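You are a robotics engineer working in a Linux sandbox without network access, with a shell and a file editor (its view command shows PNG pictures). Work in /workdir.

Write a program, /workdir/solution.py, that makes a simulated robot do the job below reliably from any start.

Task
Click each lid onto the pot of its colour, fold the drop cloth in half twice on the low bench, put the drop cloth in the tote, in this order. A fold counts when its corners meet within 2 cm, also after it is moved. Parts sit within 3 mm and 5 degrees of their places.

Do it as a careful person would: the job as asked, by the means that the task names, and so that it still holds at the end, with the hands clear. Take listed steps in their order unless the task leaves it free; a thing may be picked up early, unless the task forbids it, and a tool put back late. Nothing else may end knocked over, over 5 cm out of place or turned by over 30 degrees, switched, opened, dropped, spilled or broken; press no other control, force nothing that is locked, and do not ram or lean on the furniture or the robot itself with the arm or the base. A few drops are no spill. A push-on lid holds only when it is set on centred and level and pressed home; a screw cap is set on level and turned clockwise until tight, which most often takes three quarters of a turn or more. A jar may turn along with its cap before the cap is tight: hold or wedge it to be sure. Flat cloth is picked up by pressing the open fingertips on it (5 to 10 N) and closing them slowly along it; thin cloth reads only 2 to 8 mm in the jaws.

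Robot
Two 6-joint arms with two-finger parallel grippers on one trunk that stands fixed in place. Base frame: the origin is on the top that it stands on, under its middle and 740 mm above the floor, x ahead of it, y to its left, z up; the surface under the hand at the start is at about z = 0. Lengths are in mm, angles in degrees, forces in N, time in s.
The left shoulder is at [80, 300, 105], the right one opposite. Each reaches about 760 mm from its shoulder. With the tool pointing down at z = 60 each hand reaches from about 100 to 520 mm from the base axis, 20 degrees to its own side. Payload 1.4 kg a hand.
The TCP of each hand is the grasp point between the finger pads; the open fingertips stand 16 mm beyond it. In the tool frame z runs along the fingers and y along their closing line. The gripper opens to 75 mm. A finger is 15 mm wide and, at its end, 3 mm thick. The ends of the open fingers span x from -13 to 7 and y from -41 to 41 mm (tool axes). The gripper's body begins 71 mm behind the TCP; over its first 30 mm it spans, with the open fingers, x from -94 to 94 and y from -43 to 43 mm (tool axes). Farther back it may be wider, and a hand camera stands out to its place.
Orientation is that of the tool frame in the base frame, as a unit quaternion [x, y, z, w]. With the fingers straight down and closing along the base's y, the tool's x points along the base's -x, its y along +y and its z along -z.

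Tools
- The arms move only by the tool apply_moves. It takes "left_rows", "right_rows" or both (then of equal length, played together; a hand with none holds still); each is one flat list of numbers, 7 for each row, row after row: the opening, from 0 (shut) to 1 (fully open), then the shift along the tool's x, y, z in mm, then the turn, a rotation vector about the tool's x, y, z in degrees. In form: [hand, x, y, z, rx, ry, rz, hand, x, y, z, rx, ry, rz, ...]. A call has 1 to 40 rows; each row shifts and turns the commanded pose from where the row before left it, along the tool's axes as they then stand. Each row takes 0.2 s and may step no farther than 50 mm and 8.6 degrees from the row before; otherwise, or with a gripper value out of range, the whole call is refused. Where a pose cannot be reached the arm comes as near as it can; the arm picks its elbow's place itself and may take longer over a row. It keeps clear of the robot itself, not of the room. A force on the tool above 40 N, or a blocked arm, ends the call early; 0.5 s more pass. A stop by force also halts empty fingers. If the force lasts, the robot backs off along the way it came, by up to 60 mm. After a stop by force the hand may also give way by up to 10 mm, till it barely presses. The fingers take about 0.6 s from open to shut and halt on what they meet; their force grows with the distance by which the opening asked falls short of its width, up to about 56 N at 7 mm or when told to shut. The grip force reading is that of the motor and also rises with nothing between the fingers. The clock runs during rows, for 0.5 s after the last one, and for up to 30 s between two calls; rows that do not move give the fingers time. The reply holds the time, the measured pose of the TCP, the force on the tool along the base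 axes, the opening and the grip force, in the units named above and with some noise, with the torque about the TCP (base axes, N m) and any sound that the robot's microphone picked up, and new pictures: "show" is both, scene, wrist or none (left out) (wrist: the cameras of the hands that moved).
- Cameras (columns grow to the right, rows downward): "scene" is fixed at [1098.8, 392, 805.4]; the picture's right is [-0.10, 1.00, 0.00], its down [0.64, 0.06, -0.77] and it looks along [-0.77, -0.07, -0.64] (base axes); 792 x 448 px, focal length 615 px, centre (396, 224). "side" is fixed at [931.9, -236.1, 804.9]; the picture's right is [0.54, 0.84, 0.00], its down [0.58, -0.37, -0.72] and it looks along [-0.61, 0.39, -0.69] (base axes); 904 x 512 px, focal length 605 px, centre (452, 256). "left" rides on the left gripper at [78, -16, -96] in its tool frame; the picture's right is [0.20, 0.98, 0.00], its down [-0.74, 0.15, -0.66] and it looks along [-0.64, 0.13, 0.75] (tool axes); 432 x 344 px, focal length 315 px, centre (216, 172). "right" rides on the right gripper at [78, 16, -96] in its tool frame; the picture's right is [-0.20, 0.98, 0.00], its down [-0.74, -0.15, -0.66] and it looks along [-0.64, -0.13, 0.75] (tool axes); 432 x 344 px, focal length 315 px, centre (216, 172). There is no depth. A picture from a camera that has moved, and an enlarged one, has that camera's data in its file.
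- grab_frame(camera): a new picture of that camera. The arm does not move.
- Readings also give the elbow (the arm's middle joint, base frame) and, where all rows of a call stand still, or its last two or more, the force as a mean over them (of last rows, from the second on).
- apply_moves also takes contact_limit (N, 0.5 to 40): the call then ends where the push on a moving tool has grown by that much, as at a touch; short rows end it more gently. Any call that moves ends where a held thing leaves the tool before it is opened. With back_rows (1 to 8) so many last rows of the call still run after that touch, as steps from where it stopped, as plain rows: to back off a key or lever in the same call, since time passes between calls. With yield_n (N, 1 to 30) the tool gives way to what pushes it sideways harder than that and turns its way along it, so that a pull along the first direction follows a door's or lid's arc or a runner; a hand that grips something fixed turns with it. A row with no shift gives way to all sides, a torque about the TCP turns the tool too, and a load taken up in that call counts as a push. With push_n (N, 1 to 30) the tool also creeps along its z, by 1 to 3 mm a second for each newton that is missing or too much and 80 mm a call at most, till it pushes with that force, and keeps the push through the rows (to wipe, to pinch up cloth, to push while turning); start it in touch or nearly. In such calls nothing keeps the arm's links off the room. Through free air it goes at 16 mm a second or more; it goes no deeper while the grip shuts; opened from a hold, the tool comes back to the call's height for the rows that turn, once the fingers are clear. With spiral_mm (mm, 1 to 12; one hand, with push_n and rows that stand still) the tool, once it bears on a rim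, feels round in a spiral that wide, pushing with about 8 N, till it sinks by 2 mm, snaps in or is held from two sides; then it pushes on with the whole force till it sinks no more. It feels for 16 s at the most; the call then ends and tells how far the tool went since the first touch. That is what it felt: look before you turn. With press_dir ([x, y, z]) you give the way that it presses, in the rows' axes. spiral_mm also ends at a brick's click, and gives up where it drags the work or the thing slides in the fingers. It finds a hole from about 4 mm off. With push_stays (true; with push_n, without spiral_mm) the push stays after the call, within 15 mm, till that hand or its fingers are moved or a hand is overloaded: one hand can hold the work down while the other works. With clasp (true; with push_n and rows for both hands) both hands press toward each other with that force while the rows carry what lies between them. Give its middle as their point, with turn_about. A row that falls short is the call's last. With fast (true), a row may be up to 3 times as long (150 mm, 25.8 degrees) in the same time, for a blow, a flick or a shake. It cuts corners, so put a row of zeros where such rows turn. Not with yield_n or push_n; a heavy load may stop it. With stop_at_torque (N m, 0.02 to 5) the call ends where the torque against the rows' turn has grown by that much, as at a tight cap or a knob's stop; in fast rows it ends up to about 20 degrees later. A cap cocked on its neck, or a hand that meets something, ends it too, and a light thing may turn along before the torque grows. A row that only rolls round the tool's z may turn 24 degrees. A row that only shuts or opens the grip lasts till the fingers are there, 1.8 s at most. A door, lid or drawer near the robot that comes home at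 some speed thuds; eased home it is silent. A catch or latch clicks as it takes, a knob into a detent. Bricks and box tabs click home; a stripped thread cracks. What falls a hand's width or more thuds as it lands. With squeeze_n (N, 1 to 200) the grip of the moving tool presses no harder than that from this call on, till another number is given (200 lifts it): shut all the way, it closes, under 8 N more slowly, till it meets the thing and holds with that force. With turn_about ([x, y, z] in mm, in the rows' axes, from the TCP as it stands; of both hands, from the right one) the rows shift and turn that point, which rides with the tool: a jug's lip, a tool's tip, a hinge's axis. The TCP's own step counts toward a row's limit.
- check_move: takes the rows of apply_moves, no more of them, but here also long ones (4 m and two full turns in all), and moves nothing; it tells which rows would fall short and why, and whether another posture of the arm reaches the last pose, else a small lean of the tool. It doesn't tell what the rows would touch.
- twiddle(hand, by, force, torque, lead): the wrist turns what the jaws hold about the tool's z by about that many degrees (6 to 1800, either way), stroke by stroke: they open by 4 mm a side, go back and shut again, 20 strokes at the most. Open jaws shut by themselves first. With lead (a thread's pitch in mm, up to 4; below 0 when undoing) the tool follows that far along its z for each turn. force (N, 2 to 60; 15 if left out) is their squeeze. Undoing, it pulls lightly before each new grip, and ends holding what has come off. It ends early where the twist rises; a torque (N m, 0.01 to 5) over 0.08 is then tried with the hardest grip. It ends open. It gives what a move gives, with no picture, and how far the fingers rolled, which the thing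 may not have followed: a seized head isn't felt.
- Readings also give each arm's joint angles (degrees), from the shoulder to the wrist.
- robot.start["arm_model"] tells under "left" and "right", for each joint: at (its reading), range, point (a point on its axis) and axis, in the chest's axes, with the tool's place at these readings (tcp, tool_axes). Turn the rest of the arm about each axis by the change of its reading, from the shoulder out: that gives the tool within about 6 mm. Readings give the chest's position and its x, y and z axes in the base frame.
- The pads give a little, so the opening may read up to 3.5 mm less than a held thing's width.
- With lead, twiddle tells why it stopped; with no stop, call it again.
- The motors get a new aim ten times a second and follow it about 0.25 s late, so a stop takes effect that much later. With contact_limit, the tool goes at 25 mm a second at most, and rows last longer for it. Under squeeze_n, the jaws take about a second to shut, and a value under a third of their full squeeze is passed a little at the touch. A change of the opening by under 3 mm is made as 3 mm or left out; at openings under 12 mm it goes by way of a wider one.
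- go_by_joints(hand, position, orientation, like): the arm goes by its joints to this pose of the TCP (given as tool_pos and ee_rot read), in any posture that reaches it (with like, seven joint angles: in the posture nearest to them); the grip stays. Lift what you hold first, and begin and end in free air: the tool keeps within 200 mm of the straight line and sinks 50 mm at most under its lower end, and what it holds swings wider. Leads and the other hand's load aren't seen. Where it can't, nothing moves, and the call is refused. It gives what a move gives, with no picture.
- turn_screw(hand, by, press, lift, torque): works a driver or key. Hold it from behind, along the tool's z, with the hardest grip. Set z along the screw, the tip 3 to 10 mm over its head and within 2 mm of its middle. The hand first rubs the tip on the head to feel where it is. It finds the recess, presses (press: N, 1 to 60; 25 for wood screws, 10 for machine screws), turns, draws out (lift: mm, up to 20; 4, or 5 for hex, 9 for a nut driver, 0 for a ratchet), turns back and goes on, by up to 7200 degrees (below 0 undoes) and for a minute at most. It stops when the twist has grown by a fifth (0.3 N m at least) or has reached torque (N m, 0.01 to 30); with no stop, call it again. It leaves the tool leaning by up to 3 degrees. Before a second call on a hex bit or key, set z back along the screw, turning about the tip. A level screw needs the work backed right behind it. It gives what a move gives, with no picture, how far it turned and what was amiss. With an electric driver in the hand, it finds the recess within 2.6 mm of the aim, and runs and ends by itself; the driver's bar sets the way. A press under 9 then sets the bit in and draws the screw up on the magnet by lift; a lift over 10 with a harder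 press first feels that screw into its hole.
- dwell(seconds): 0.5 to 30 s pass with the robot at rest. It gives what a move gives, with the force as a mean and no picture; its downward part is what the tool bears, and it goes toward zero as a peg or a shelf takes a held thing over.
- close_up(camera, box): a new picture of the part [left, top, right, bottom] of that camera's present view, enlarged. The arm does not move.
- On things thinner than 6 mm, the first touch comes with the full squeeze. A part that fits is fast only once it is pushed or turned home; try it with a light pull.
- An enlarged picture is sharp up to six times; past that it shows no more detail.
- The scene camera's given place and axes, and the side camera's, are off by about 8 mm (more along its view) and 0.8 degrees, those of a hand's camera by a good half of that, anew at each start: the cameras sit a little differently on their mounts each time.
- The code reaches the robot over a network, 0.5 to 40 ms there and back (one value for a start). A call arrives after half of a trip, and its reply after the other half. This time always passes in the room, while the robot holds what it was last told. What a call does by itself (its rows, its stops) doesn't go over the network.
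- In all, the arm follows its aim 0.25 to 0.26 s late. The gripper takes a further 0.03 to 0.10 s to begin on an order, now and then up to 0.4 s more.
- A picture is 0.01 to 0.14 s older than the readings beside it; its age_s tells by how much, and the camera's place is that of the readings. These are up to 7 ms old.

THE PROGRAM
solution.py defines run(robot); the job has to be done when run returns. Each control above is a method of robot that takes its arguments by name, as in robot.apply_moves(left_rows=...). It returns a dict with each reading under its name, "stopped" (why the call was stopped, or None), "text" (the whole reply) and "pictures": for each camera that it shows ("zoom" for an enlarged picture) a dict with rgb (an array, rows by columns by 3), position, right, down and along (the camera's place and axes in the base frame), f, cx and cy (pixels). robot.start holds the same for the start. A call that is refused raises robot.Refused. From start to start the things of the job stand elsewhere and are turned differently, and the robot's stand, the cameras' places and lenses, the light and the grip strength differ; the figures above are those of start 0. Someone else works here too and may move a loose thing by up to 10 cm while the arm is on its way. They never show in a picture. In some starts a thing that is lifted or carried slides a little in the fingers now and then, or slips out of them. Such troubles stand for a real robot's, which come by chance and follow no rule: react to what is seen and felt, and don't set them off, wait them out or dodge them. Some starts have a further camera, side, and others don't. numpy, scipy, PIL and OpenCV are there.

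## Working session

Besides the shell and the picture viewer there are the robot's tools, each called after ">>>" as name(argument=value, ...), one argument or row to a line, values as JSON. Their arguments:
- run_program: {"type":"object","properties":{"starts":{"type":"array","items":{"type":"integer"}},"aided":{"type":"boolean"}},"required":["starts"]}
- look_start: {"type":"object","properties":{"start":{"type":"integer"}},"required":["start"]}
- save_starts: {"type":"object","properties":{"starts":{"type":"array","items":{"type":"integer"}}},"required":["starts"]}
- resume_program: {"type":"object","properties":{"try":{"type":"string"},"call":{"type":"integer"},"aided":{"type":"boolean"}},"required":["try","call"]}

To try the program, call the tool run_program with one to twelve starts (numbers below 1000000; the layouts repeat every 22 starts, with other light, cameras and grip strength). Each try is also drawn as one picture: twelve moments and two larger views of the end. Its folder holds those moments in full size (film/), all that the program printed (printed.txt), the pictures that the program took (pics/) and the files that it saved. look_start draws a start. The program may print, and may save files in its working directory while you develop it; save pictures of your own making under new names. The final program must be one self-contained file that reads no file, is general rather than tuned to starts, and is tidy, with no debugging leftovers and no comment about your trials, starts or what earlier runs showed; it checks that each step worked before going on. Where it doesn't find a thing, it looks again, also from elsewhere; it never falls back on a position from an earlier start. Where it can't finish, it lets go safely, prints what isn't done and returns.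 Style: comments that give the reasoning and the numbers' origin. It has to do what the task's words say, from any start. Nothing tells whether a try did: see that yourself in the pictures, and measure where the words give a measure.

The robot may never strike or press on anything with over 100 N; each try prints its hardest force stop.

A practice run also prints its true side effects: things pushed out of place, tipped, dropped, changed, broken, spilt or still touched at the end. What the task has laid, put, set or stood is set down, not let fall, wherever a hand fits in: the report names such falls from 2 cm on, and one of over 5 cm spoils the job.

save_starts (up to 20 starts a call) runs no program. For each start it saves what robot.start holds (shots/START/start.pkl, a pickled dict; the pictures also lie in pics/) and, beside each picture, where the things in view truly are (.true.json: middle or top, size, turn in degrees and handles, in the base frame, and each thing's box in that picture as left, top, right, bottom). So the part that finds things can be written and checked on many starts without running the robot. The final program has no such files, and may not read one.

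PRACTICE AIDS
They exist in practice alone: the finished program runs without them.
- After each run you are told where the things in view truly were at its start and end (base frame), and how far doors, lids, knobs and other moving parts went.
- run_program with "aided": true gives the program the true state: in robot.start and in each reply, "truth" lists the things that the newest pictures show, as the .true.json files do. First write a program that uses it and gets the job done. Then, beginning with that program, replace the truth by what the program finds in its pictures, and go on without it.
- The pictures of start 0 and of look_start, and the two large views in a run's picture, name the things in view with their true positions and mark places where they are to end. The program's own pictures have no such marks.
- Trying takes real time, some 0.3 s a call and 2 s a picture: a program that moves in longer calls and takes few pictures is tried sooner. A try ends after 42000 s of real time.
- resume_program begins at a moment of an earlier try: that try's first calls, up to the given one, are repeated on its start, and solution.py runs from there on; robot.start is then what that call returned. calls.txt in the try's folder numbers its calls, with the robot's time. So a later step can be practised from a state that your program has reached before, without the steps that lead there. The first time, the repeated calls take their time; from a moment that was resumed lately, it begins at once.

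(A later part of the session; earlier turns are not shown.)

```bash
cd /workdir; for d in runs/104_*; do grep -H -E "# placed|: placed|## patted|## nipped|# shut" $d/notes.txt | grep -B8 "## patted" | grep -v "## placed" | sed -E 's/runs.104_start([0-9]+).notes.txt:/\1:/; s/ angle 90 straight 0.00//; s/ clear.*//; s/ sides.*\[\(.*//' ; done | cut -c1-150 | head -70
```

```text
0:582:   # shut right tip [17.4  2.9  3.8] o 1.50 {0: [18, 1, 14]}
0:592:   # shut left tip [15.5  1.   0.2] o 1.80 {1: [21, 7, 17]}
0:594: ## nipped t=899 [[240, 204, 16], [363, 500, 18], [503, 464, 4], [355, 145, 3]]
0:647: placed left [ 0.2 -0.1 -1.4] yaw off -0.95 inset [19.  1.  0.] lower Corner([363.3 506.2] in -64 hems [2.5 2.2])
0:648:   # placed left tip [10.8  9.9  5.7] o 1.50 {1: [19, 15, 21], 2: [8, 2, 0]}
0:651: placed right [1.3 2.2 2.7] yaw off -13.70 inset [19.   2.7  0. ] lower Corner([255.3 165.4] in 29 hems [3. 3.])
0:652:   # placed right tip [30.2 12.   9.8] o 1.50 {0: [32, 13, 23], 3: [-3, 0, 1]}
0:669: ## patted t=1021 [[241, 188, 1], [356, 499, 13], [363, 498, 1], [250, 160, 2]] sides [331  13 356  29] []
17:672:   # shut right tip [21.9  1.4  5.1] o 1.90 {1: [18, -2, 0]}
17:684:   # shut left tip [17.8 -2.1 -2.1] o 1.90 {0: [22, -9, 17]}
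17:686: ## nipped t=1181 [[333, 411, 18], [262, 107, 1], [351, 73, 11], [467, 393, 15]]
17:707: placed right [1.6 2.  2.2] yaw off 1.26 inset [21.   1.4  0. ] lower Corner([285.1 104.9] in 34 hems [3. 3.])
17:708:   # placed right tip [31.7 10.9  9.3] o 1.90 {1: [28, 10, 3], 2: [2, -5, 0]}
17:711: placed left [ 0.6 -1.8  0.9] yaw off 14.68 inset [19.  -2.3  0. ] lower Corner([367.4 456.9] in -70 hems [1.9 2.9])
17:712:   # placed left tip [10.5  3.7  7.9] o 1.90 {0: [18, -4, 26], 3: [1, -32, 0]}
17:729: ## patted t=1237 [[365, 458, 1], [301, 131, 3], [288, 102, 1], [336, 445, 1]] sides [333  31 346  31] []
20:559:   # shut left tip [15.9  0.5 -3.1] o 1.90 {3: [15, 8, 0]}
20:568:   # shut right tip [21.9  4.8 -0.3] o 1.90 {2: [25, 6, 0]}
20:570: ## nipped t=945 [[474, -6, 3], [553, -265, 5], [412, -328, 1], [299, -35, 2]]
20:613: placed left [ 1.  -2.7 -0.5] yaw off 8.85 inset [19.   0.5  0. ] lower Corner([253.2 -16.7] in -24 hems [3.  2.9])
20:614:   # placed left tip [30.7 -8.6  6.5] o 1.90 {0: [1, 7, 5], 3: [30, -2, 9]}
20:616: placed right [-0.6  1.3 -0.6] yaw off -4.61 inset [19.   4.8  0. ] lower Corner([ 427.2 -326.9] in 79 hems [2.3 2.2])
20:617:   # placed right tip [10.9 -2.2  6.4] o 1.90 {1: [18, 15, 0], 2: [13, -1, 7]}
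20:634: ## patted t=1030 [[256, -11, 5], [414, -307, 1], [416, -339, 1], [260, -36, 1]] sides [335  32 340  25] []
--
20:918:   # shut left tip [15.9 -0.4 -2.3] o 1.90 {0: [16, 5, 13]}
20:927:   # shut right tip [18.7  2.1 -0.2] o 1.90 {1: [22, 4, 1]}
20:929: ## nipped t=1519 [[260, -36, 14], [403, -303, 2], [522, -248, 4], [360, 48, 29]]
20:950: placed left [ 0.3 -4.7  1.2] yaw off 3.59 inset [19.  -0.4  0. ] lower Corner([234.5   1.5] in -19 hems [3. 3.])
20:951:   # placed left tip [ 29.8 -12.7   8.2] o 1.90 {0: [31, -8, 23], 3: [4, 0, 4]}
20:954: placed right [0.7 1.  1.7] yaw off 4.39 inset [19.   2.2  0. ] lower Corner([ 383.7 -317.4] in 70 hems [3. 3.])
20:955:   # placed right tip [12.3 -7.4  8.8] o 1.90 {1: [15, -5, 9], 2: [-9, 5, 0]}
20:972: ## patted t=1573 [[238, -25, 15], [383, -331, 2], [375, -326, 1], [237, 1, 5]] sides [338   9 354  27] []
24:489:   # shut left tip [15.8 -0.3 -1.7] o 1.90 {1: [16, 0, 1]}
24:498:   # shut right tip [18.6  0.8  2.3] o 1.90 {0: [22, -9, 12]}
24:500: ## nipped t=822 [[411, -351, 13], [280, -55, 3], [403, 0, 20], [552, -286, 15]]
24:521: placed left [ 0.  -1.8 -3. ] yaw off 1.79 inset [19.  -0.3  0. ] lower Corner([242.5 -16. ] in -17 hems [3. 3.])
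24:522:   # placed left tip [ 28.3 -10.2   4. ] o 1.60 {1: [31, -10, 6], 2: [1, 5, 0]}
24:524: placed right [-0.5  1.2  1.2] yaw off -3.92 inset [19.   0.9  0. ] lower Corner([ 399.9 -332. ] in 79 hems [1.9 2.6])
24:525:   # placed right tip [11.  -6.2  8.2] o 1.60 {0: [13, -21, 14], 3: [0, 19, 0]}
24:542: ## patted t=873 [[386, -346, 11], [255, -37, 3], [245, -12, 1], [382, -334, 1]] sides [335  27 349  16] []
27:497:   # shut left tip [15.2  0.7 -4.8] o 1.80 {1: [19, 8, 17]}
27:506:   # shut right tip [19.9  1.8  1.5] o 1.60 {0: [20, -4, 4]}
27:508: ## nipped t=844 [[433, -354, 5], [288, -60, 18], [403, 10, 3], [529, -305, 5]]
27:528: placed left [ 0.4 -0.8  0.2] yaw off 6.33 inset [19.   0.8  0. ] lower Corner([229.8 -47.3] in -16 hems [3. 3.])
27:529:   # placed left tip [28.9 -7.5  7.3] o 1.80 {1: [33, 1, 29], 2: [2, 4, 0]}
27:529: placed right [-1.1  0.3  1.5] yaw off -1.84 inset [19.   1.8  0. ] lower Corner([ 417.5 -348.4] in 82 hems [3.  2.5])
27:530:   # placed right tip [10.3 -5.3  8.4] o 1.60 {0: [9, -10, 10], 3: [-2, 16, 0]}
27:547: ## patted t=893 [[420, -357, 4], [244, -58, 14], [234, -43, 1], [401, -352, 1]] sides [347  22 351  19] []
29:401:   # shut right tip [17.5 -1.1  4.3] o 1.60 {2: [19, 3, 14]}
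29:411:   # shut left tip [19.  -4.4 -2.9] o 1.80 {3: [24, 4, 22]}
29:413: ## nipped t=658 [[512, 359, 7], [396, 59, 4], [228, 125, 15], [328, 419, 23]]
29:434: placed right [0.4 1.  0.5] yaw off -2.17 inset [19.  -1.2  0. ] lower Corner([227.3 148.2] in 27 hems [3. 3.])
29:435:   # placed right tip [28.6  7.6  7.6] o 1.60 {1: [0, 12, 0], 2: [31, 11, 18]}
29:437: placed left [-1.1 -0.3 -0.5] yaw off -1.38 inset [19.  -4.5  0. ] lower Corner([351.9 478.8] in -64 hems [3. 3.])
29:438:   # placed left tip [10.5  3.2  6.6] o 1.60 {0: [4, 2, 0], 3: [19, 11, 32]}
29:455: ## patted t=713 [[346, 467, 1], [201, 152, 1], [209, 157, 17], [345, 473, 9]] sides [346  18 344  10] []
40:409:   # shut right tip [17.9 -0.1  5.3] o 1.90 {2: [15, 6, 15]}
40:418:   # shut left tip [20.1 -3.9 -2.2] o 1.90 {3: [22, -2, 1]}
40:420: ## nipped t=662 [[475, 403, 40], [349, 91, 25], [236, 151, 16], [330, 442, 2]]
40:444: placed right [0.8 2.  1.6] yaw off -2.46 inset [19.  -0.2  0. ] lower Corner([280.8 133. ] in 32 hems [3. 3.])
40:445:   # placed right tip [29.6  9.2  8.7] o 1.90 {1: [-5, 12, 6], 2: [27, 15, 21]}
40:448: placed left [-0.4 -1.2 -0.2] yaw off -0.56 inset [19.  -3.9  0. ] lower Corner([353.1 480.5] in -59 hems [2.5 3. ])
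40:449:   # placed left tip [11.4  3.7  6.9] o 1.90 {0: [-8, -9, 0], 3: [15, 4, 10]}
40:466: ## patted t=724 [[340, 482, 1], [269, 138, 2], [272, 147, 4], [343, 484, 1]] sides [351   9 344   3] []
8:597:   # shut left tip [21.  -2.3  0.9] o 1.90 {2: [26, 2, 0]}
8:609:   # shut right tip [17.7  2.9 -0.9] o 2.20 {3: [20, 1, 1]}
8:611: ## nipped t=991 [[456, -311, 13], [407, 33, 5], [268, -18, 1], [310, -315, 2]]
8:648: placed left [ 1.9 -3.4  2.2] yaw off 0.21 inset [21.  -2.3  0. ] lower Corner([307.1 -36.7] in -35 hems [3. 3.])
8:649:   # placed left tip [ 33.  -12.5   9.2] o 1.80 {1: [8, 1, 0], 2: [39, -10, 8]}
```

```bash
cd /workdir/dev; cat > two.py <<'EOF'
"""all pinches at which two true corners were near"""
import re,glob,ast,sys,numpy as np
for f in sorted(glob.glob('/workdir/runs/*/notes.txt')):
    run=f.split('/')[-2]
    if int(run[:3])<int(sys.argv[1]): continue
    L=open(f).read().split('\n')
    for i,l in enumerate(L):
        m=re.search(r'# shut (\w+) tip \[([^]]*)\] o ([\d.]+) (\{.*\})',l)
        if not m: continue
        d=ast.literal_eval(m[4])
        if len(d)!=2 or set(d) not in({0,3},{1,2}): continue
        pr=[x for x in L[max(0,i-4):i] if 'pressed' in x];pi=[x for x in L[max(0,i-5):i] if 'pinch' in x]
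        if not pr or not pi: continue
        p=re.search(r'pressed \[([^]]*)\] \[([^]]*)\](?: level ([-\d.]+))?',pr[-1]);q=re.search(r' in (-?\d+).* yaw ([-\d.]+)',pi[-1])
        be=[re.search(r'behind (\w+)',x)[1] for x in L[i:i+5] if 'behind' in x]
        nx=[re.search(r'MAX (\d+)',y)[1] for x,y in zip(L[i:i+120],L[i+1:i+121]) if '## squared' in x and 'MAX' in y]
        print(run.replace('_start','/'),l.split(':')[0],'yaw %4d'%((float(q[2])-float(q[1])+180)%360-180),'lev',p[3],'F',p[2].split(',')[2],'z',p[1].split()[2],'tip',np.array(m[2].split(),float).round().astype(int).tolist(),'o',m[3],list(d.values()),'beh',be[:1],nx[:1])
EOF
python3 two.py 86 | tr -d "'" | sed 's/, /,/g' | cut -c1-140
```

```text
Traceback (most recent call last):
  File "/workdir/dev/two.py", line 17, in <module>
    print(run.replace('_start','/'),l.split(':')[0],'yaw %4d'%((float(q[2])-float(q[1])+180)%360-180),'lev',p[3],'F',p[2].split(',')[2],'z',p[1].split()[2],'tip',np.array(m[2].split(),float).round().astype(int).tolist(),'o',m[3],list(d.values()),'beh',be[:1],nx[:1])
                                                                                                            ~^^^
TypeError: 'NoneType' object is not subscriptable
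```

```bash
cd /workdir/dev; sed -i 's/^        be=/        if not p or not q: continue\n        be=/' two.py; python3 two.py 80 | tr -d "'" | sed 's/, /,/g' | cut -c1-140; ls ../exp | tr '\n' ' '
```

```text
088/19 115 yaw  -93 lev 4.27 F  5.4 z -1.6 tip [15,1,-1] o 1.90 [[13,7,10],[12,-3,17]] beh [0] []
089/19 118 yaw  -88 lev 3.41 F  8.0 z -2.1 tip [14,4,-1] o 2.20 [[13,6,8],[13,7,9]] beh [2] []
089/19 348 yaw  -89 lev 1.55 F  7.7 z -0.1 tip [20,1,1] o 2.20 [[55,41,10],[17,-3,12]] beh [] []
091/19 148 yaw  -87 lev 3.15 F  8.6 z -2. tip [22,4,-1] o 2.20 [[21,5,9],[22,7,11]] beh [1] []
092/19 12 yaw  -87 lev 3.37 F  7.8 z -2.1 tip [24,3,-1] o 2.20 [[22,5,8],[22,5,12]] beh [3] [46]
093/19 12 yaw  -87 lev 3.28 F  9.5 z -2.2 tip [23,3,-1] o 1.90 [[21,5,9],[21,4,15]] beh [1] [29]
094/19 12 yaw  -87 lev 3.41 F  11.2 z -2.1 tip [24,3,-1] o 2.20 [[22,6,9],[23,3,14]] beh [2] [22]
095/19 107 yaw  -89 lev 3.75 F  8.8 z -2.3 tip [24,2,-1] o 2.20 [[23,1,7],[23,2,18]] beh [3] [29]
096/19 125 yaw  -96 lev 3.67 F  9.5 z -2.5 tip [24,0,-1] o 1.50 [[24,2,12],[26,13,17]] beh [0] [170]
097/19 113 yaw  -91 lev 3.66 F  7.9 z -2.3 tip [27,8,-1] o 2.20 [[26,0,6],[25,6,15]] beh [9] [19]
103/14 715 yaw   97 lev -3.82 F  8.3 z 2.9 tip [32,-13,4] o 1.90 [[34,-2,9],[36,-20,24]] beh [] [34]
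103/14 734 yaw   99 lev -4.28 F  11.7 z 3.5 tip [36,-8,5] o 2.10 [[41,-8,2],[39,-21,31]] beh [2] [34]
103/21 658 yaw  -95 lev 3.39 F  6.1 z -2.9 tip [31,10,-2] o 1.90 [[6,-1,0],[32,14,6]] beh [] []
103/21 679 yaw  -88 lev 4.35 F  3.4 z -2.3 tip [29,7,-1] o 1.70 [[10,-4,0],[30,13,2]] beh [] []
103/21 697 yaw  -88 lev 4.33 F  9.5 z -2.4 tip [31,10,-2] o 1.90 [[13,-6,7],[32,11,2]] beh [] []
103/21 715 yaw  -88 lev 4.41 F  7.6 z -2.2 tip [34,9,-1] o 2.10 [[35,-4,10],[35,5,4]] beh [2] []
103/21 811 yaw   89 lev -2.63 F  9.6 z -1.5 tip [18,-1,-1] o 2.30 [[20,-2,7],[20,17,12]] beh [] []
103/21 871 yaw   89 lev -1.81 F  9.0 z 0.6 tip [16,-1,2] o 1.70 [[16,0,8],[35,-13,1]] beh [] []
103/3 517 yaw  -93 lev 3.55 F  9.9 z 0.1 tip [28,10,2] o 1.80 [[31,12,20],[4,2,0]] beh [] []
103/3 537 yaw  -89 lev 4.23 F  6.8 z 0.7 tip [27,10,1] o 2.10 [[30,10,20],[7,1,1]] beh [2067] []
103/3 558 yaw  -86 lev 4.25 F  10.7 z 0.7 tip [28,9,2] o 2.10 [[31,2,22],[4,0,0]] beh [2466] []
103/3 580 yaw  -92 lev 4.34 F  10.3 z 1.1 tip [27,9,2] o 1.80 [[29,11,24],[5,6,0]] beh [] []
103/3 600 yaw  -90 lev 4.51 F  10.3 z 1.3 tip [26,9,2] o 3.80 [[29,19,24],[28,8,0]] beh [11] []
103/3 638 yaw   90 lev -2.43 F  4.4 z -1. tip [15,1,0] o 1.80 [[15,1,20],[15,-1,9]] beh [] []
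103/3 664 yaw  -43 lev 0.79 F  11.5 z 5.1 tip [27,3,6] o 5.20 [[1,-29,12],[16,20,8]] beh [] []
103/3 723 yaw   -1 lev 0.47 F  11.5 z 4.9 tip [22,-3,7] o 4.20 [[34,-46,7],[17,-34,16]] beh [] []
103/3 788 yaw    1 lev -1.29 F  11.1 z 5.7 tip [22,-6,8] o 4.20 [[42,-8,12],[14,-32,23]] beh [] []
103/6 892 yaw   92 lev -3.89 F  9.2 z 0.9 tip [31,-9,3] o 1.80 [[13,-13,0],[29,-20,22]] beh [] [20]
103/6 912 yaw   93 lev -4.40 F  9.0 z 1.6 tip [29,-9,3] o 2.50 [[27,-5,0],[26,-25,31]] beh [10] [20]
104/0 714 yaw  -91 lev 4.83 F  14.4 z 1.8 tip [25,8,2] o 1.50 [[27,-5,6],[20,-20,0]] beh [648] []
104/0 743 yaw  -84 lev 10.88 F  11.9 z 3.7 tip [33,-2,2] o 2.40 [[35,-12,16],[36,-7,1]] beh [28] []
104/17 785 yaw  -94 lev 5.88 F  10.5 z -2.9 tip [32,10,-2] o 1.90 [[30,11,2],[4,-5,0]] beh [2846] []
104/17 811 yaw  -92 lev 10.86 F  12.9 z -1.3 tip [32,11,-2] o 1.90 [[30,13,2],[12,-2,3]] beh [2577] []
104/17 857 yaw  -88 lev 2.39 F  4.8 z -3.5 tip [17,2,-2] o 1.90 [[16,5,2],[-9,-7,0]] beh [] []
104/20 677 yaw   88 lev -6.18 F  14.6 z 2.1 tip [28,-11,3] o 1.50 [[7,11,0],[28,-9,10]] beh [1542] []
104/20 703 yaw   82 lev -11.26 F  15.7 z 3.6 tip [34,-6,4] o 1.50 [[20,9,0],[35,-7,11]] beh [2947] []
104/20 740 yaw  -87 lev 2.68 F  8.3 z -1.1 tip [18,1,0] o 2.20 [[19,16,0],[18,12,19]] beh [] []
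104/20 1030 yaw   91 lev -6.39 F  12.9 z 2.8 tip [29,-5,4] o 1.90 [[29,0,15],[10,3,6]] beh [558] [28]
104/20 1058 yaw   89 lev -11.22 F  14.1 z 4.4 tip [32,-4,4] o 1.90 [[34,-1,9],[33,4,10]] beh [0] [28]
104/24 576 yaw   90 lev -7.81 F  12.8 z 0.5 tip [26,-8,1] o 1.90 [[30,-9,1],[6,6,0]] beh [2160] []
104/24 603 yaw   94 lev -6.25 F  11.5 z 0. tip [33,-8,1] o 1.90 [[36,-6,2],[8,3,0]] beh [2259] []
104/24 629 yaw   79 lev -10.83 F  14.0 z 1.7 tip [34,-8,1] o 1.90 [[40,3,2],[19,19,0]] beh [2544] []
104/24 659 yaw  -89 lev 2.42 F  10.5 z 1. tip [20,1,2] o 1.90 [[21,-2,13],[22,6,8]] beh [] []
104/24 755 yaw  -85 lev 1.29 F  8.1 z -1.3 tip [20,0,0] o 2.50 [[25,-3,13],[24,5,3]] beh [] []
104/24 839 yaw  -82 lev 1.37 F  8.5 z 1.2 tip [21,3,1] o 1.90 [[18,-13,0],[25,-3,14]] beh [] []
104/27 567 yaw   93 lev -8.28 F  17.5 z 4.9 tip [28,-4,4] o 1.80 [[35,-14,12],[24,-2,0]] beh [1582] [207]
104/27 597 yaw   93 lev -6.28 F  16.4 z 4. tip [33,-6,4] o 2.60 [[41,-11,0],[39,-3,1]] beh [0] [207]
104/27 877 yaw   83 lev -1.34 F  11.6 z 2.8 tip [22,0,4] o 1.60 [[20,51,13],[26,2,1]] beh [] []
104/29 490 yaw  -94 lev 7.88 F  9.4 z 1.4 tip [22,-1,1] o 1.60 [[26,3,1],[26,-1,7]] beh [1004] [221]
104/29 517 yaw  -85 lev 6.02 F  11.0 z 0.8 tip [26,0,1] o 1.60 [[30,0,7],[32,-11,3]] beh [9] [221]
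104/40 486 yaw  -90 lev 7.14 F  12.8 z -0.6 tip [25,5,0] o 1.70 [[16,-4,0],[26,0,5]] beh [1951] [42]
104/40 501 yaw  -88 lev 10.88 F  15.2 z 1. tip [26,3,0] o 1.40 [[9,1,0],[28,-6,6]] beh [1887] [42]
104/40 517 yaw  -88 lev 5.88 F  9.5 z -0.5 tip [28,4,0] o 2.40 [[30,-2,1],[29,-6,18]] beh [6] [42]
104/40 708 yaw -100 lev 1.57 F  11.1 z 5. tip [19,3,8] o 1.70 [[29,-24,11],[15,-7,17]] beh [] []
104/8 811 yaw    9 lev -0.23 F  12.1 z 2.1 tip [20,-8,2] o 3.10 [[8,-7,11],[0,-14,12]] beh [] []
104/8 844 yaw  -91 lev 1.24 F  4.8 z -1.3 tip [15,-1,0] o 1.90 [[17,-2,9],[-12,37,1]] beh [] []
104/8 947 yaw   94 lev -0.96 F  9.7 z 0.5 tip [20,0,2] o 1.90 [[21,19,1],[22,-17,0]] beh [] []
104/9 1043 yaw  -93 lev 7.33 F  12.4 z 0. tip [24,7,1] o 1.90 [[25,5,2],[5,-3,0]] beh [1611] []
_x.py c0.py c1.py cross.py e1.py e2.py e3.py e4.py f1.py f2.py f3.py i1_full.py lab_crease.py lab_cross.py lab_drag.py lab_flip.py lab_iron.py lab_nip.py lab_pinch.py lab_stow.py lab_sweep.py lab_turn.py lab_twist.py lab_two.py lab_way.py n1.py n2.py sol020.py util.py 
```

```bash
cd /workdir; cat exp/lab_nip.py | cut -c1-220; echo ----; cat exp/lab_pinch.py | cut -c1-200 | head -40; echo ---; cat exp/n1.py exp/n2.py | cut -c1-200; ls runs | sed 's/_start/\//' | awk -F/ '{a[$1]=a[$1]" "$2} END{for(k in a) if (k>"055") print k":"a[k]}' | sort | cut -c1-22 | tr '\n' ';'
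```

```text
def setup(robot,run='085_start19',name='short'):
    m=load(robot,run,Stower,name);m.take(robot.start)
    for a in m.arms: a.wound=np.zeros(6);a.push=np.zeros(3)
    return m
def put(m):
    frame=m.plan_fold();frame.origin=frame(15)
    lower=m.double_over(frame,WIDTH,m.strain_at_edge,both_ways=True)
    f,width=m.frame_of(lower)
    m.carry_edge(f,width,m.span_of(width),[(130,80),(145,30)],speed=130)
    m.let_go(m.arms,45)
    return frame,lower
def mknip(side,inner,follow,tilt,outer=9):
    o=inner+outer;i=inner-o/2
    return Pinch(i,o,i+follow*o/2,side*90*DEG,tilt*DEG)
def trial(m,lower,ps):
    f,width=m.frame_of(lower)
    for arm in (m.far,m.near):
        note('TRIAL',arm.name,ps)
        lower[arm]=m.take_stack(arm,lower[arm],mknip(f.side,*ps),spread=15,both_ways=True,fence=m.fence(arm,f,width-20))
    start={a:at_height(a.tip,0) for a in m.arms}
    m.carry({a:[start[a]+110*UP+50*along(f.yaw)] for a in m.arms})
    m.carry({a:[start[a]+30*UP+10*along(f.yaw),start[a]+7*UP] for a in m.arms},speed=90,rest=1)
    for a in m.arms: see(m,'down',a,lower[a])
    m.lift_off(m.arms)
    for a in m.arms: see(m,'rel',a,lower[a])
def square(m,arm,corner,top,low,layers=2,force=4,more=3,**options):
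    m.hand_shot(arm);c=truth_corners(m);d=at_height(c[top]-c[low],0)
    off=np.clip(wrap(heading(d)-corner.inward),-45*DEG,45*DEG);w=along(corner.inward+off);n=d@w
    note('SQUARE',arm.name,'d',d@turn(2,corner.inward),'n',n)
    if n<5: return
    o=n+30;p=Pinch(o/2-2,o,0,90*DEG,np.arctan(1.5*layers/o))
    tool,chart=m.approach(arm,Corner(corner.place,corner.inward+off),p,spread=15,both_ways=True,**options)
    seen=chart.stack(corner,30) or corner;see(m,'before',arm,seen,False)
    tool=from_rotvec(np.cross(w,UP)*p.tilt)@tool
    m.press_on(arm,p.place(Corner(seen.place,heading(w))),tool,force);see(m,'pressed',arm,seen)
    y=at_height(tool[:,1],0);y*=np.sign(y@w)
    m.draw_finger(arm,-(n+more)*y);see(m,'drawn',arm,seen)
    m.bear(arm,0*UP,2);m.dip(arm,-40);see(m,'after',arm,seen)
def fold1(m):
    frame=m.plan_fold();frame.origin=frame(15)
    lower=m.double_over(frame,WIDTH,m.strain_at_edge,both_ways=True)
    width=m.change_ends(lower)
    lower=m.double_over(frame,width,m.strain_of_both_folds)
    m.set_down_on(lower);see(m,'folded')
    for a in m.arms: see(m,'rel',a,lower[a])
    m.pat(lower);see(m,'patted')
    return lower
----
def V(*a): return np.array(a,float)
def truth_corners(m): return np.array([t for t in m.robot.truth if t['name']=='drop cloth'][0]['own_corners'])
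def see(m,text):
    if not m.robot.truth: return note('##',text,'t=%.0f'%m.reply['clock'])
    t=[]
    for s in m.fixed_shots():
        keep(m,s,text);t=[t for t in m.robot.truth if t['name']=='drop cloth'] or t
    if not t: note('##',text,'not in view');return
    c=np.array(t[0]['own_corners'])
    note('##',text,'t=%.0f'%m.reply['clock'],c.astype(int).tolist(),'sides',norm(c-np.roll(c,-1,0)).astype(int),[(a.name[0],int(norm(c-a.tip).argmin()),int(norm(c-a.tip).min()),a.opening,'F' if a.hold
def main(robot):
    m=load(robot,'044_start4',Folder,'short');m.take(robot.start)
    for a in m.arms: a.low[2]=-57*DEG
    far,near=m.far,m.near
    frame=m.plan_fold(SHORT, m.span_of(SHORT), LONG, m.strain_at_side)
    lower=m.double_over(frame,SHORT,LONG)
    frame=m.frame_of({a:c.place for a,c in lower.items()})
    m.carry_edge(frame,346,305,[(90,50),(130,13)],speed=80,rest=2)
    see(m,'held')
    m.let_go(m.arms,45)
    for a in m.arms: keep(m,m.hand_shot(a),'rel')
    see(m,'released')
    m.carry({a:[at_height(a.tip,110)] for a in m.arms})
    m.among(m.drapes(50),lambda:m.park(frame(0)[None],[far]))
    m.lower=lower;save(m,'lab')
    arm=near
    for inset,ahead,drop in [(18,0,4),(18,12,4),(26,0,4),(26,14,4),(18,0,14),(26,0,14),(18,12,14),(26,14,14)]:
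      for k,c0 in ((1,lower[far]),(0,lower[near])):
        try:
            c=Corner(truth_corners(m)[k],c0.inward)
            tool,chart=m.approach(arm,c,inset,spread=30)
            cs=[x for x in chart.corners(c.place,30,c.inward,32*DEG) if x.flat]
            true=truth_corners(m)[k]
            if cs: c=cs[0];off=c.place-at_height(true,1)
            else: off=np.zeros(3)
            R=turn(2,c.inward);place=c.place+inset*along(c.inward);out=[]
            def rec(tag,ref=None):
                keep(m,m.hand_shot(arm),'%d/%d/%d/%d %s'%(k,inset,ahead,drop,tag));out.append((truth_corners(m)[k]+off-(arm.tip if ref is None else ref))@R)
            m.squeeze_on(arm,place,tool,ahead=ahead*along(c.inward));moved=(arm.tip-place)@R;o=arm.opening
            rec('shut')
---
def setup(robot,run='085_start19',name='short'):
    m=load(robot,run,Stower,name);m.take(robot.start)
    for a in m.arms: a.wound=np.zeros(6)
    return m
def main(robot):
    m=setup(robot);frame=m.plan_fold()
    lower=m.double_over(frame,WIDTH,m.strain_at_edge,both_ways=True)
    width=m.change_ends(lower)
    lower=m.double_over(frame,width,m.strain_of_both_folds)
    m.set_down_on(lower);see(m,'folded')
    m.pat(lower);see(m,'patted')
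    for a in m.arms: see(m,'patted',a,lower[a])
    m.carry({arm:[at_height(arm.tip,110)] for arm in m.arms})
    frame,length=m.frame_of(lower);side=m.side_of(frame);near=m.near
    m.among(m.drapes(50),lambda:m.park(side(0,HALF_LONG)[None],[m.far]))
    c=m.take_stack(near,m.corner_of(near,side,HALF_LONG),nip(2,-side.side),spread=15)
    note('behind',m.left_behind(near,c));see(m,'up',near,c,False)
    see(m,'end')
def main(robot):
    m=setup(robot);lower=fold1(m);f,width=m.frame_of(lower)
    for a,t,l in ((m.left,3,0),(m.right,2,1)):
        square(m,a,lower[a],t,l,fence=m.fence(a,f,width-20));see(m,'squared')
    m.carry({arm:[at_height(arm.tip,110)] for arm in m.arms})
    lower=m.fold_again(lower)
    m.among(m.drapes(50),lambda:m.park(lower[m.near].place[None],[m.far]))
    square(m,m.near,lower[m.near],1,0,4);see(m,'squared')
    m.pat({m.near:lower[m.near]});see(m,'end',m.near,lower[m.near])
056: 4;057: 4;058: 4;059: 4;060: 4;061: 4;062: 4;063: 4;064: 4;065: 4;066: 4;067: 4;068: 4;069: 4;070: 4;071: 4;072: 4;073: 4;074: 4;075: 4;076: 4;077: 4;078: 4;079: 0 16 17 2 20 8;080: 16 4 8;081: 4;082: 4;083: 4;084: 0 1 10 12 13 14 1;085: 0 1 10 12 13 14 1;086: 19;087: 19;088: 19;089: 19;090: 19;091: 19;092: 19;093: 19;094: 19;095: 19;096: 19;097: 19;098: 19;099: 19;100: 19;101: 0 1 14 15 16 17 2;102: 0;103: 0 1 14 15 16 17 2;104: 0 17 20 21 24 27 ;
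```

```bash
cd /workdir; sed -n '/^def main/,$p' exp/lab_crease.py | cut -c1-190 | head -40; grep -l "squeeze_n\|gap" exp/*.py bak/*/f_hands.py | head -20; grep -h "squeeze_n" exp/lab*.py exp/[cef]*.py bak/*/f_hands.py | sort | uniq -c | cut -c1-190
```

```text
exp/cross.py
exp/e4.py
exp/lab_cross.py
exp/sol020.py
bak/src_040/f_hands.py
bak/src_041/f_hands.py
bak/src_042/f_hands.py
bak/src_043b/f_hands.py
bak/src_045/f_hands.py
bak/src_050/f_hands.py
bak/src_060/f_hands.py
bak/src_061/f_hands.py
bak/src_070/f_hands.py
bak/src_079/f_hands.py
bak/src_082/f_hands.py
bak/src_083/f_hands.py
bak/src_085/f_hands.py
bak/src_088/f_hands.py
bak/src_089/f_hands.py
bak/src_097/f_hands.py
     21             self.send({arm: [arm.aim] * 2}, squeeze_n=50)
     21         # Under squeeze_n the jaws shut slowly, and then keep squeezing as the cloth gives.
     21         if not self.send({arm: arm.aim + stir}, {arm: np.zeros(8)}, squeeze_n=50):
      2     m.send({arm:arm.aim+stir+t*step},{arm:np.zeros(8)},squeeze_n=50)
```

```bash
cd /workdir; cat exp/lab_crease.py | cut -c1-190 | head -30; echo; cat exp/lab_iron.py | cut -c1-190 | head -24; echo; cat lab1.sh lab2.sh | cut -c1-220; ls; cd dev; python3 ks.py 104 'measured' 6 250 2>&1 | tail -2; cat ks.py | cut -c1-200
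```

```text
def spread(m):
    c=truth_corners(m);d=norm(c[:,None]-c);return 'spread %.0f xy %.0f'%(d.max(),norm((c[:,None]-c)[...,:2]).max())
def find_edge(chart,edge,reach=20):
    steps=np.arange(-reach,reach+.1,1.)
    w=along(edge.inward);side=np.cross(UP,w)
    pts=edge.place+steps[:,None,None]*w+np.arange(-30,31,3)[:,None]*side
    f=np.median(chart.at(chart.pale,pts+4*w)-chart.at(chart.pale,pts-4*w),1)
    k=steps[f>.8*f.max()].mean();note('edge',f.max(),k)
    return Corner(edge.place+k*w,edge.inward)
def take_edge(m,arm,edge,pinch,**o):
    tool,chart=m.approach(arm,edge,pinch,**o)
    seen=find_edge(chart,edge)
    ok=m.close_on(arm,seen,pinch,tool)
    keep(m,m.hand_shot(arm),'shut')
    return seen
def lab(robot,pm,pc,hang=160,way=((-50,8),(90,-45),(150,None))):
    m=load(robot,'061_start4',Stower,'once');m.take(robot.start)
    far,near=m.far,m.near
    frame,width=m.frame_of(m.lower)
    M=Corner(frame(0,width/2),frame.yaw);C=Corner(frame(246,width/2),frame.yaw+np.pi)
    note('M',M,'C',C,width)
    m.among(m.drapes(50),lambda:m.park(M.place[None],[far]))
    M=take_edge(m,near,M,pm,spread=10,both_ways=True,fence=C.place-M.place)
    see(m,'M')
    C=take_edge(m,far,C,pc,spread=20,both_ways=True)
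    see(m,'C')
    # frame for laying: ahead is toward the far side
    w=-frame.side*along(frame.yaw+np.pi/2)
    t={near:at_height(near.tip,0),far:at_height(far.tip,0)}
    def go(*stops,**o): m.carry({a:[t[a]+x*w+z*UP for x,z in stops] for a in t},**o)

def offs(m,text,f,arm):
    m.hand_shot(arm)
    if not [t for t in m.robot.truth if t['name']=='drop cloth']: m.fixed_shots()
    c=truth_corners(m);R=turn(2,f.yaw)
    note('  #',text,'0->3',(c[3]-c[0])@R,'1->2',(c[2]-c[1])@R,'0->1',(c[1]-c[0])@R,'c0',c[0])
def iron(m,arm,places,yaw,f,force=10):
    m.set_jaws({arm:JAW})
    for k,place in enumerate(places):
        tool=m.plan_touch(arm,place,yaw,spread=5,both_ways=True,opening=75)
        if k==0: m.among(m.drapes(35),lambda:m.travel(arm,arm.for_tip(place+42*UP,tool)))
        else: m.follow({arm:joint_line(arm.q,arm.for_tip(place+42*UP,tool))},150)
        m.straight(arm,place+9*UP-tool@TIP,tool,speed=60,rest=1);m.bear(arm,-force*UP);m.wait(arm,2)
        keep(m,m.hand_shot(arm),'iron');offs(m,'pressed %s'%(arm.tip-place),f,arm)
        m.bear(arm,0*UP,2);m.dip(arm,-40);offs(m,'lifted',f,arm)
_shut=Hands.shut_on_cloth;FOLLOW=[None]
_close=Spreader.close_on
def close_on(s,arm,corner,pinch,tool):
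    FOLLOW[0]=along(corner.inward) if pinch.tilt>3*DEG else None
    return _close(s,arm,corner,pinch,tool)
def shut(s,arm,force):
    if FOLLOW[0] is not None:
        line=at_height(arm.pose[1][:,1],0);s.draw_finger(arm,(arm.opening-13)*line*np.sign(line@FOLLOW[0]))
    return _shut(s,arm,force)
Spreader.close_on=close_on;Hands.shut_on_cloth=shut

cd /workdir; (cat exp/lab_nip.py exp/lab_two.py; cat; cat <<'E'
PATIENCE=100
def main(robot):
    m=setup(robot);m.take_short_edge=lambda:None
    _p=m.plan_fold
    def pf():
        f=_p();f.origin=f(15);del m.plan_fold;return f
    Spreader.take_short_edge=lambda s:None;del m.take_short_edge;m.plan_fold=pf
    lower=m.fold_again(m.fold_once())
    if 'more' in globals(): more(m,lower)
E
) | sh mk.sh
cd /workdir; (cat exp/lab_two.py; cat; cat <<'E'
PATIENCE=100
def main(robot):
    m,lower=once19(robot)
    lower=m.fold_again(lower)
    if 'more' in globals(): more(m,lower)
E
) | sh mk.sh
bak
build.py
cl.sh
dev
exp
full.sh
lab1.sh
lab2.sh
lab3.sh
mk.sh
pics
runs
shots
solution.py
src
start0
stat.sh
sub.py
truth.py
view
    H=max(i.shape[0] for i in ims);W=max(i.shape[1] for i in ims)
ValueError: max() iterable argument is empty
"""ks.py RUN regex cols [width]: kept shots whose 'name tag H|F' matches; fixed ones cropped round the cloth"""
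from kept import *
import re
cols=int(sys.argv[3]);W=int(sys.argv[4]) if len(sys.argv)>4 else 1700//cols
ims=[]
for s in shots(sys.argv[1]):
    t='%s %s %s'%(s.name,s.tag,'H' if s.hand else 'F')
    if not re.search(sys.argv[2],t): continue
    im=s.rgb
    if not s.hand and s.corners is not None:
        P=np.vstack([s.corners,[s.middle],2*np.array(s.middle)-s.corners]);u=s.pixel(P);c=(u.min(0)+u.max(0))/2;h=max(np.ptp(u[:,0])/2,np.ptp(u[:,1])/2/.8)+90/s.mm_per_pixel(P.mean(0));k=W/2/h
        im=cv2.warpAffine(im,np.array([[k,0,W/2-k*c[0]],[0,k,W*.4-k*c[1]]]),(W,int(W*.8)),flags=cv2.INTER_CUBIC)
    else: im=cv2.resize(im,(W,int(W*im.shape[0]/im.shape[1])),interpolation=cv2.INTER_AREA)[:int(W*.8)].copy()
    ims.append(label(im,t[4:-2]))
print(len(ims));sheet(ims,cols,'/workdir/view/a.png')
```

```bash
cd /workdir/dev; cat > ms.py <<'EOF'
"""ms.py RUN cols W [skip]: the enlarged views at each measurement, with true corners"""
from kept import *
import re,os
ims=[];W=int(sys.argv[3])
for d in sorted(glob.glob('/workdir/runs/%s*'%sys.argv[1])):
    pat=os.path.basename(d)
    calls={int(l.split(':')[0]):l for l in open(d+'/notes.txt') if '# measured' in l}
    if not calls: continue
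    for s in shots(pat):
        if s.call in calls and s.name.split(':')[0]==pat.replace('_start','/'):
            im=s.rgb.copy();k=W/im.shape[1];im=cv2.resize(im,None,fx=k,fy=k,interpolation=cv2.INTER_AREA)
            for j,u in enumerate(s.pixel(s.corners)*k):
                if np.abs(u).max()<3000: cv2.circle(im,tuple(int(x) for x in u),2,(255,0,0),-1);cv2.putText(im,str(j),(int(u[0])+4,int(u[1])-4),0,.4,(255,0,0),1)
            ims.append(label(im,s.name[4:]))
print(len(ims));k=int(sys.argv[4]) if len(sys.argv)>4 else 0;sheet(ims[k:k+4*int(sys.argv[2])],int(sys.argv[2]),'/workdir/view/a.png')
EOF
python3 ms.py 104 6 300
```

```text
32
```

View /workdir/view/a.png

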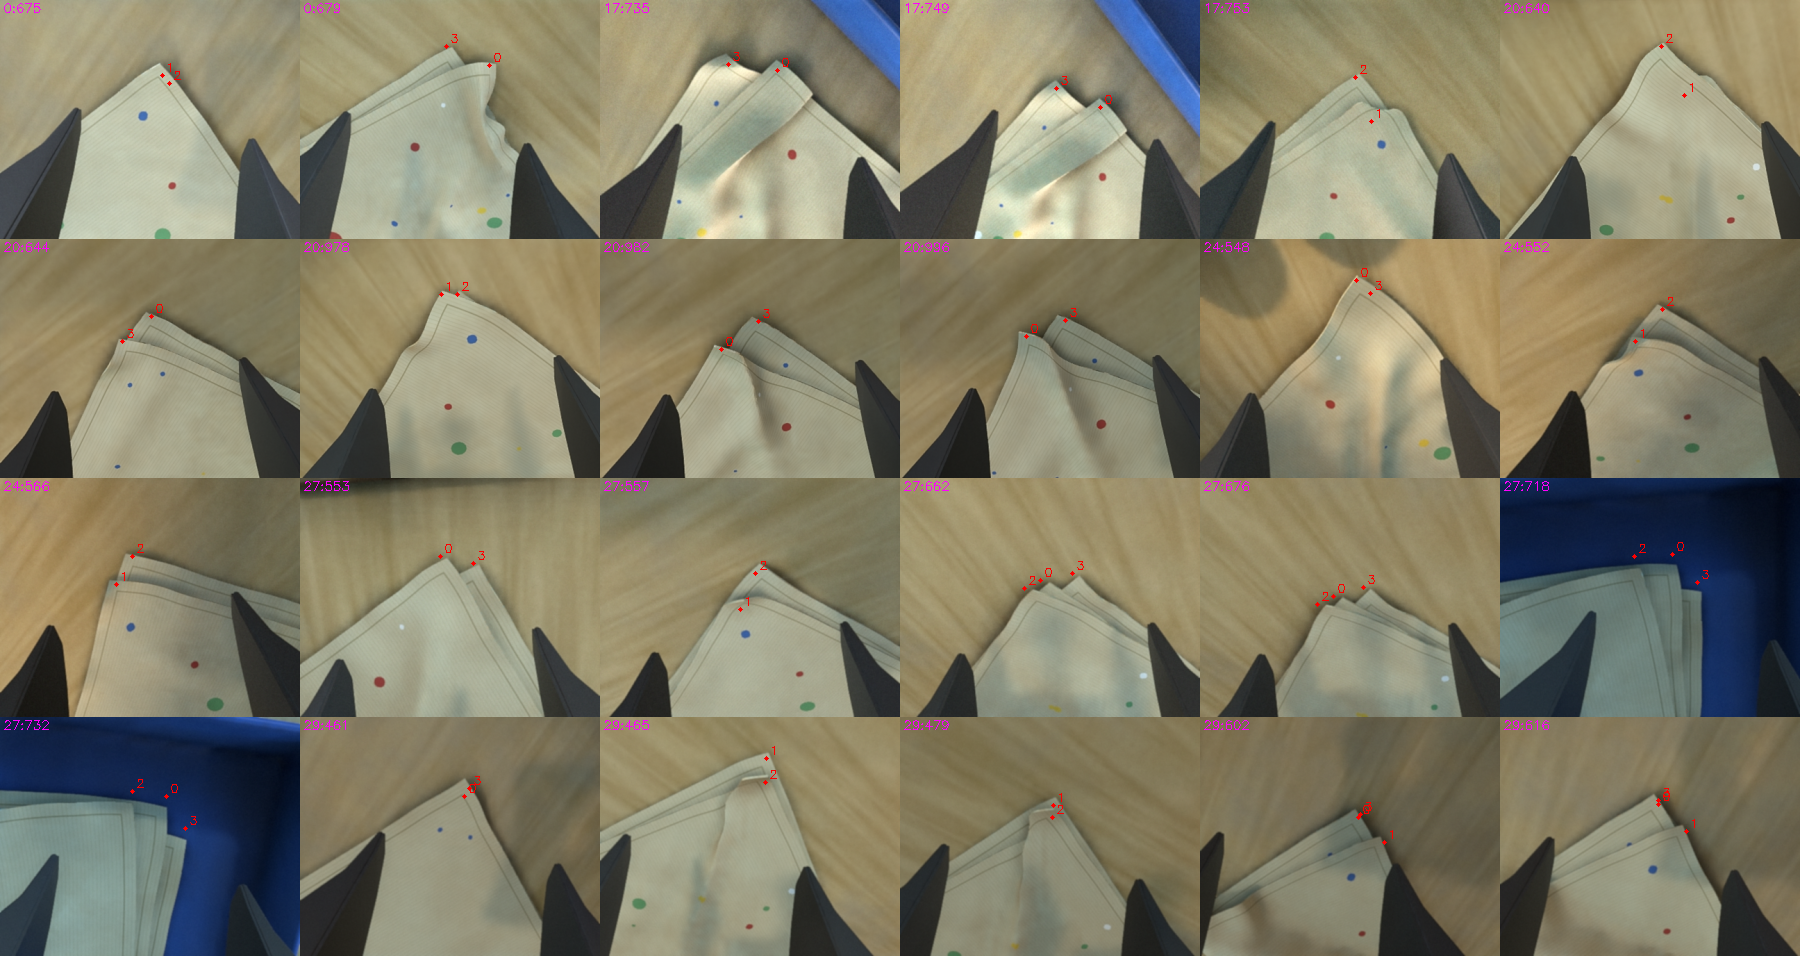

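```bash
cd /workdir; for d in runs/09[2-7]_*; do grep -H ": placed" $d/notes.txt | tail -2 | cut -c6-110; grep -B1 -H "## L2" $d/notes.txt | grep -v "^--" | paste - - | grep -E "## (creep|placed|folded|squared|stowed)" | tail -4 | sed -E 's/runs.([0-9]+)_start([0-9]+).notes.txt-([0-9]+): ## ([a-z]+).*## L2 L3 L4/\1.\2:\3 \4/; s/ outline.*//' ; done | cut -c1-150; grep -h "ARC_END =" bak/src_0[89]*/i_fold.py; cd dev; python3 hv.py 4 420 097_start19:140-160 104_start40:564-578 104_start20:1101-1115
```

```text
092_start19/notes.txt:51: placed left [ 3.  -0.   1.1] yaw off 78.11 level -24.86
092_start19/notes.txt:54: placed right [-4.4  2.7 -0.7] yaw off 95.32 level 22.61
092.19:47 creep [[-5, 4, 0], [-24, -17, 52], [-24, -20, 48]] MAX 60 top 54.00 tip [-23. -20.  38.]
092.19:56 placed [[-5, 4, 0], [-5, -14, 26], [-4, -17, 23]] MAX 32 top 27.00 tip [ -6. -17.  13.]
092.19:61 folded [[-4, 5, 0], [6, -31, 17], [-30, -28, 19]] MAX 46 top 37.00 tip [-38.  41.  52.]
092.19:90 squared [[-3, 4, 0], [6, -32, 17], [-30, -29, 19]] MAX 46 top 37.00 tip [-5.  3. 83.]
093_start19/notes.txt:51: placed left [ 3.2 -0.5  1.9] yaw off 80.56 level -16.15
093_start19/notes.txt:54: placed right [-3.6  3.6  2.7] yaw off 100.40 level 28.44
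093.19:47 creep [[-5, 5, 0], [-46, -15, 54], [-45, -19, 48]] MAX 73 top 58.00 tip [-43. -22.  38.]
093.19:56 placed [[-4, 5, 0], [-14, -9, 30], [-13, -13, 25]] MAX 35 top 33.00 tip [-12. -15.  14.]
093.19:61 folded [[-6, 6, 0], [13, -2, 15], [3, -19, 12]] MAX 29 top 24.00 tip [-22.  15.  48.]
093.19:93 squared [[-5, 7, 0], [17, 1, 3], [4, -18, 11]] MAX 29 top 24.00 tip [ 9.  6. 84.]
094_start19/notes.txt:52: placed right [-1.7  5.1  4.5] yaw off 103.44 level 25.77
094_start19/notes.txt:55: placed left [ 9.3 -3.9  2. ] yaw off 90.73 level -6.60
094.19:48 creep [[-6, 6, 0], [-28, -14, 55], [-28, -16, 50]] MAX 63 top 56.00 tip [-27. -18.  40.]
094.19:57 placed [[-2, 6, 0], [-16, -4, 30], [-16, -6, 24]] MAX 35 top 34.00 tip [-14.  -3.  13.]
094.19:62 folded [[-2, 4, 0], [17, 1, 0], [-2, -8, 8]] MAX 22 top 27.00 tip [-30.  69.  53.]
094.19:73 squared [[-3, 5, 0], [17, 2, 0], [-2, -7, 7]] MAX 22 top 27.00 tip [-10.   7. 109.]
095_start19/notes.txt:145: placed right [-1.6  1.2 -1.5] yaw off 79.23 level 34.32
095_start19/notes.txt:148: placed left [7.4 0.1 3.8] yaw off 86.38 level -18.41
095.19:141 creep [[0, -1, 2], [-10, -22, 53], [-9, -27, 43]] MAX 58 top 54.00 tip [-12. -26.  35.]
095.19:150 placed [[2, 1, 1], [-9, -8, 35], [-7, -14, 25]] MAX 37 top 36.00 tip [-10. -10.  15.]
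095.19:155 folded [[1, 3, 1], [26, -4, 10], [13, -11, 18]] MAX 28 top 22.00 tip [-32.  43.  44.]
095.19:170 squared [[2, 2, 1], [28, -4, 5], [13, -8, 9]] MAX 29 top 22.00 tip [-1.  3. 84.]
096_start19/notes.txt:163: placed right [-1.8  1.6 -0.9] yaw off 73.45 level 39.70
096_start19/notes.txt:166: placed left [ 5.7 -0.5  2.3] yaw off 97.23 level -12.43
096.19:168 placed [[12, -5, 0], [-92, -128, 2], [-14, -7, 27]] MAX 161 top 31.00 tip [-11.  -7.  13.]
096.19:173 folded [[11, -3, 0], [-94, -128, 2], [19, -3, 0]] MAX 169 top 40.00 tip [-14.  38.  46.]
096.19:202 squared [[11, -4, 0], [-94, -129, 2], [21, -4, 0]] MAX 170 top 40.00 tip [ 2.  1. 83.]
096.19:269 stowed [[24, -14, 0], [-166, -94, 77], [-201, 53, -4]] MAX 236 top 96.00 tip [ 13.  83. 250.]
097_start19/notes.txt:154: placed right [-2.5  1.4 -0.6] yaw off 83.43 level 29.20
097_start19/notes.txt:157: placed left [ 6.  -1.2  0.6] yaw off 93.46 level -5.43
097.19:159 placed [[4, -1, 0], [-13, -11, 29], [-9, -17, 19]] MAX 35 top 32.00 tip [-12.  -8.  12.]
097.19:164 folded [[4, 1, 0], [6, -5, 7], [0, -19, 8]] MAX 22 top 27.00 tip [-8. 46. 52.]
097.19:175 squared [[5, 1, 0], [6, -4, 6], [1, -17, 7]] MAX 19 top 27.00 tip [  5.  -6. 109.]
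097.19:229 stowed [[7, 7, 0], [30, 2, 3], [20, -5, 7]] MAX 30 top 53.00 tip [-48.  70. 251.]
ARC_END = ((-26, 17, 22, 1), (-26, 3, 14, 1))
4
```

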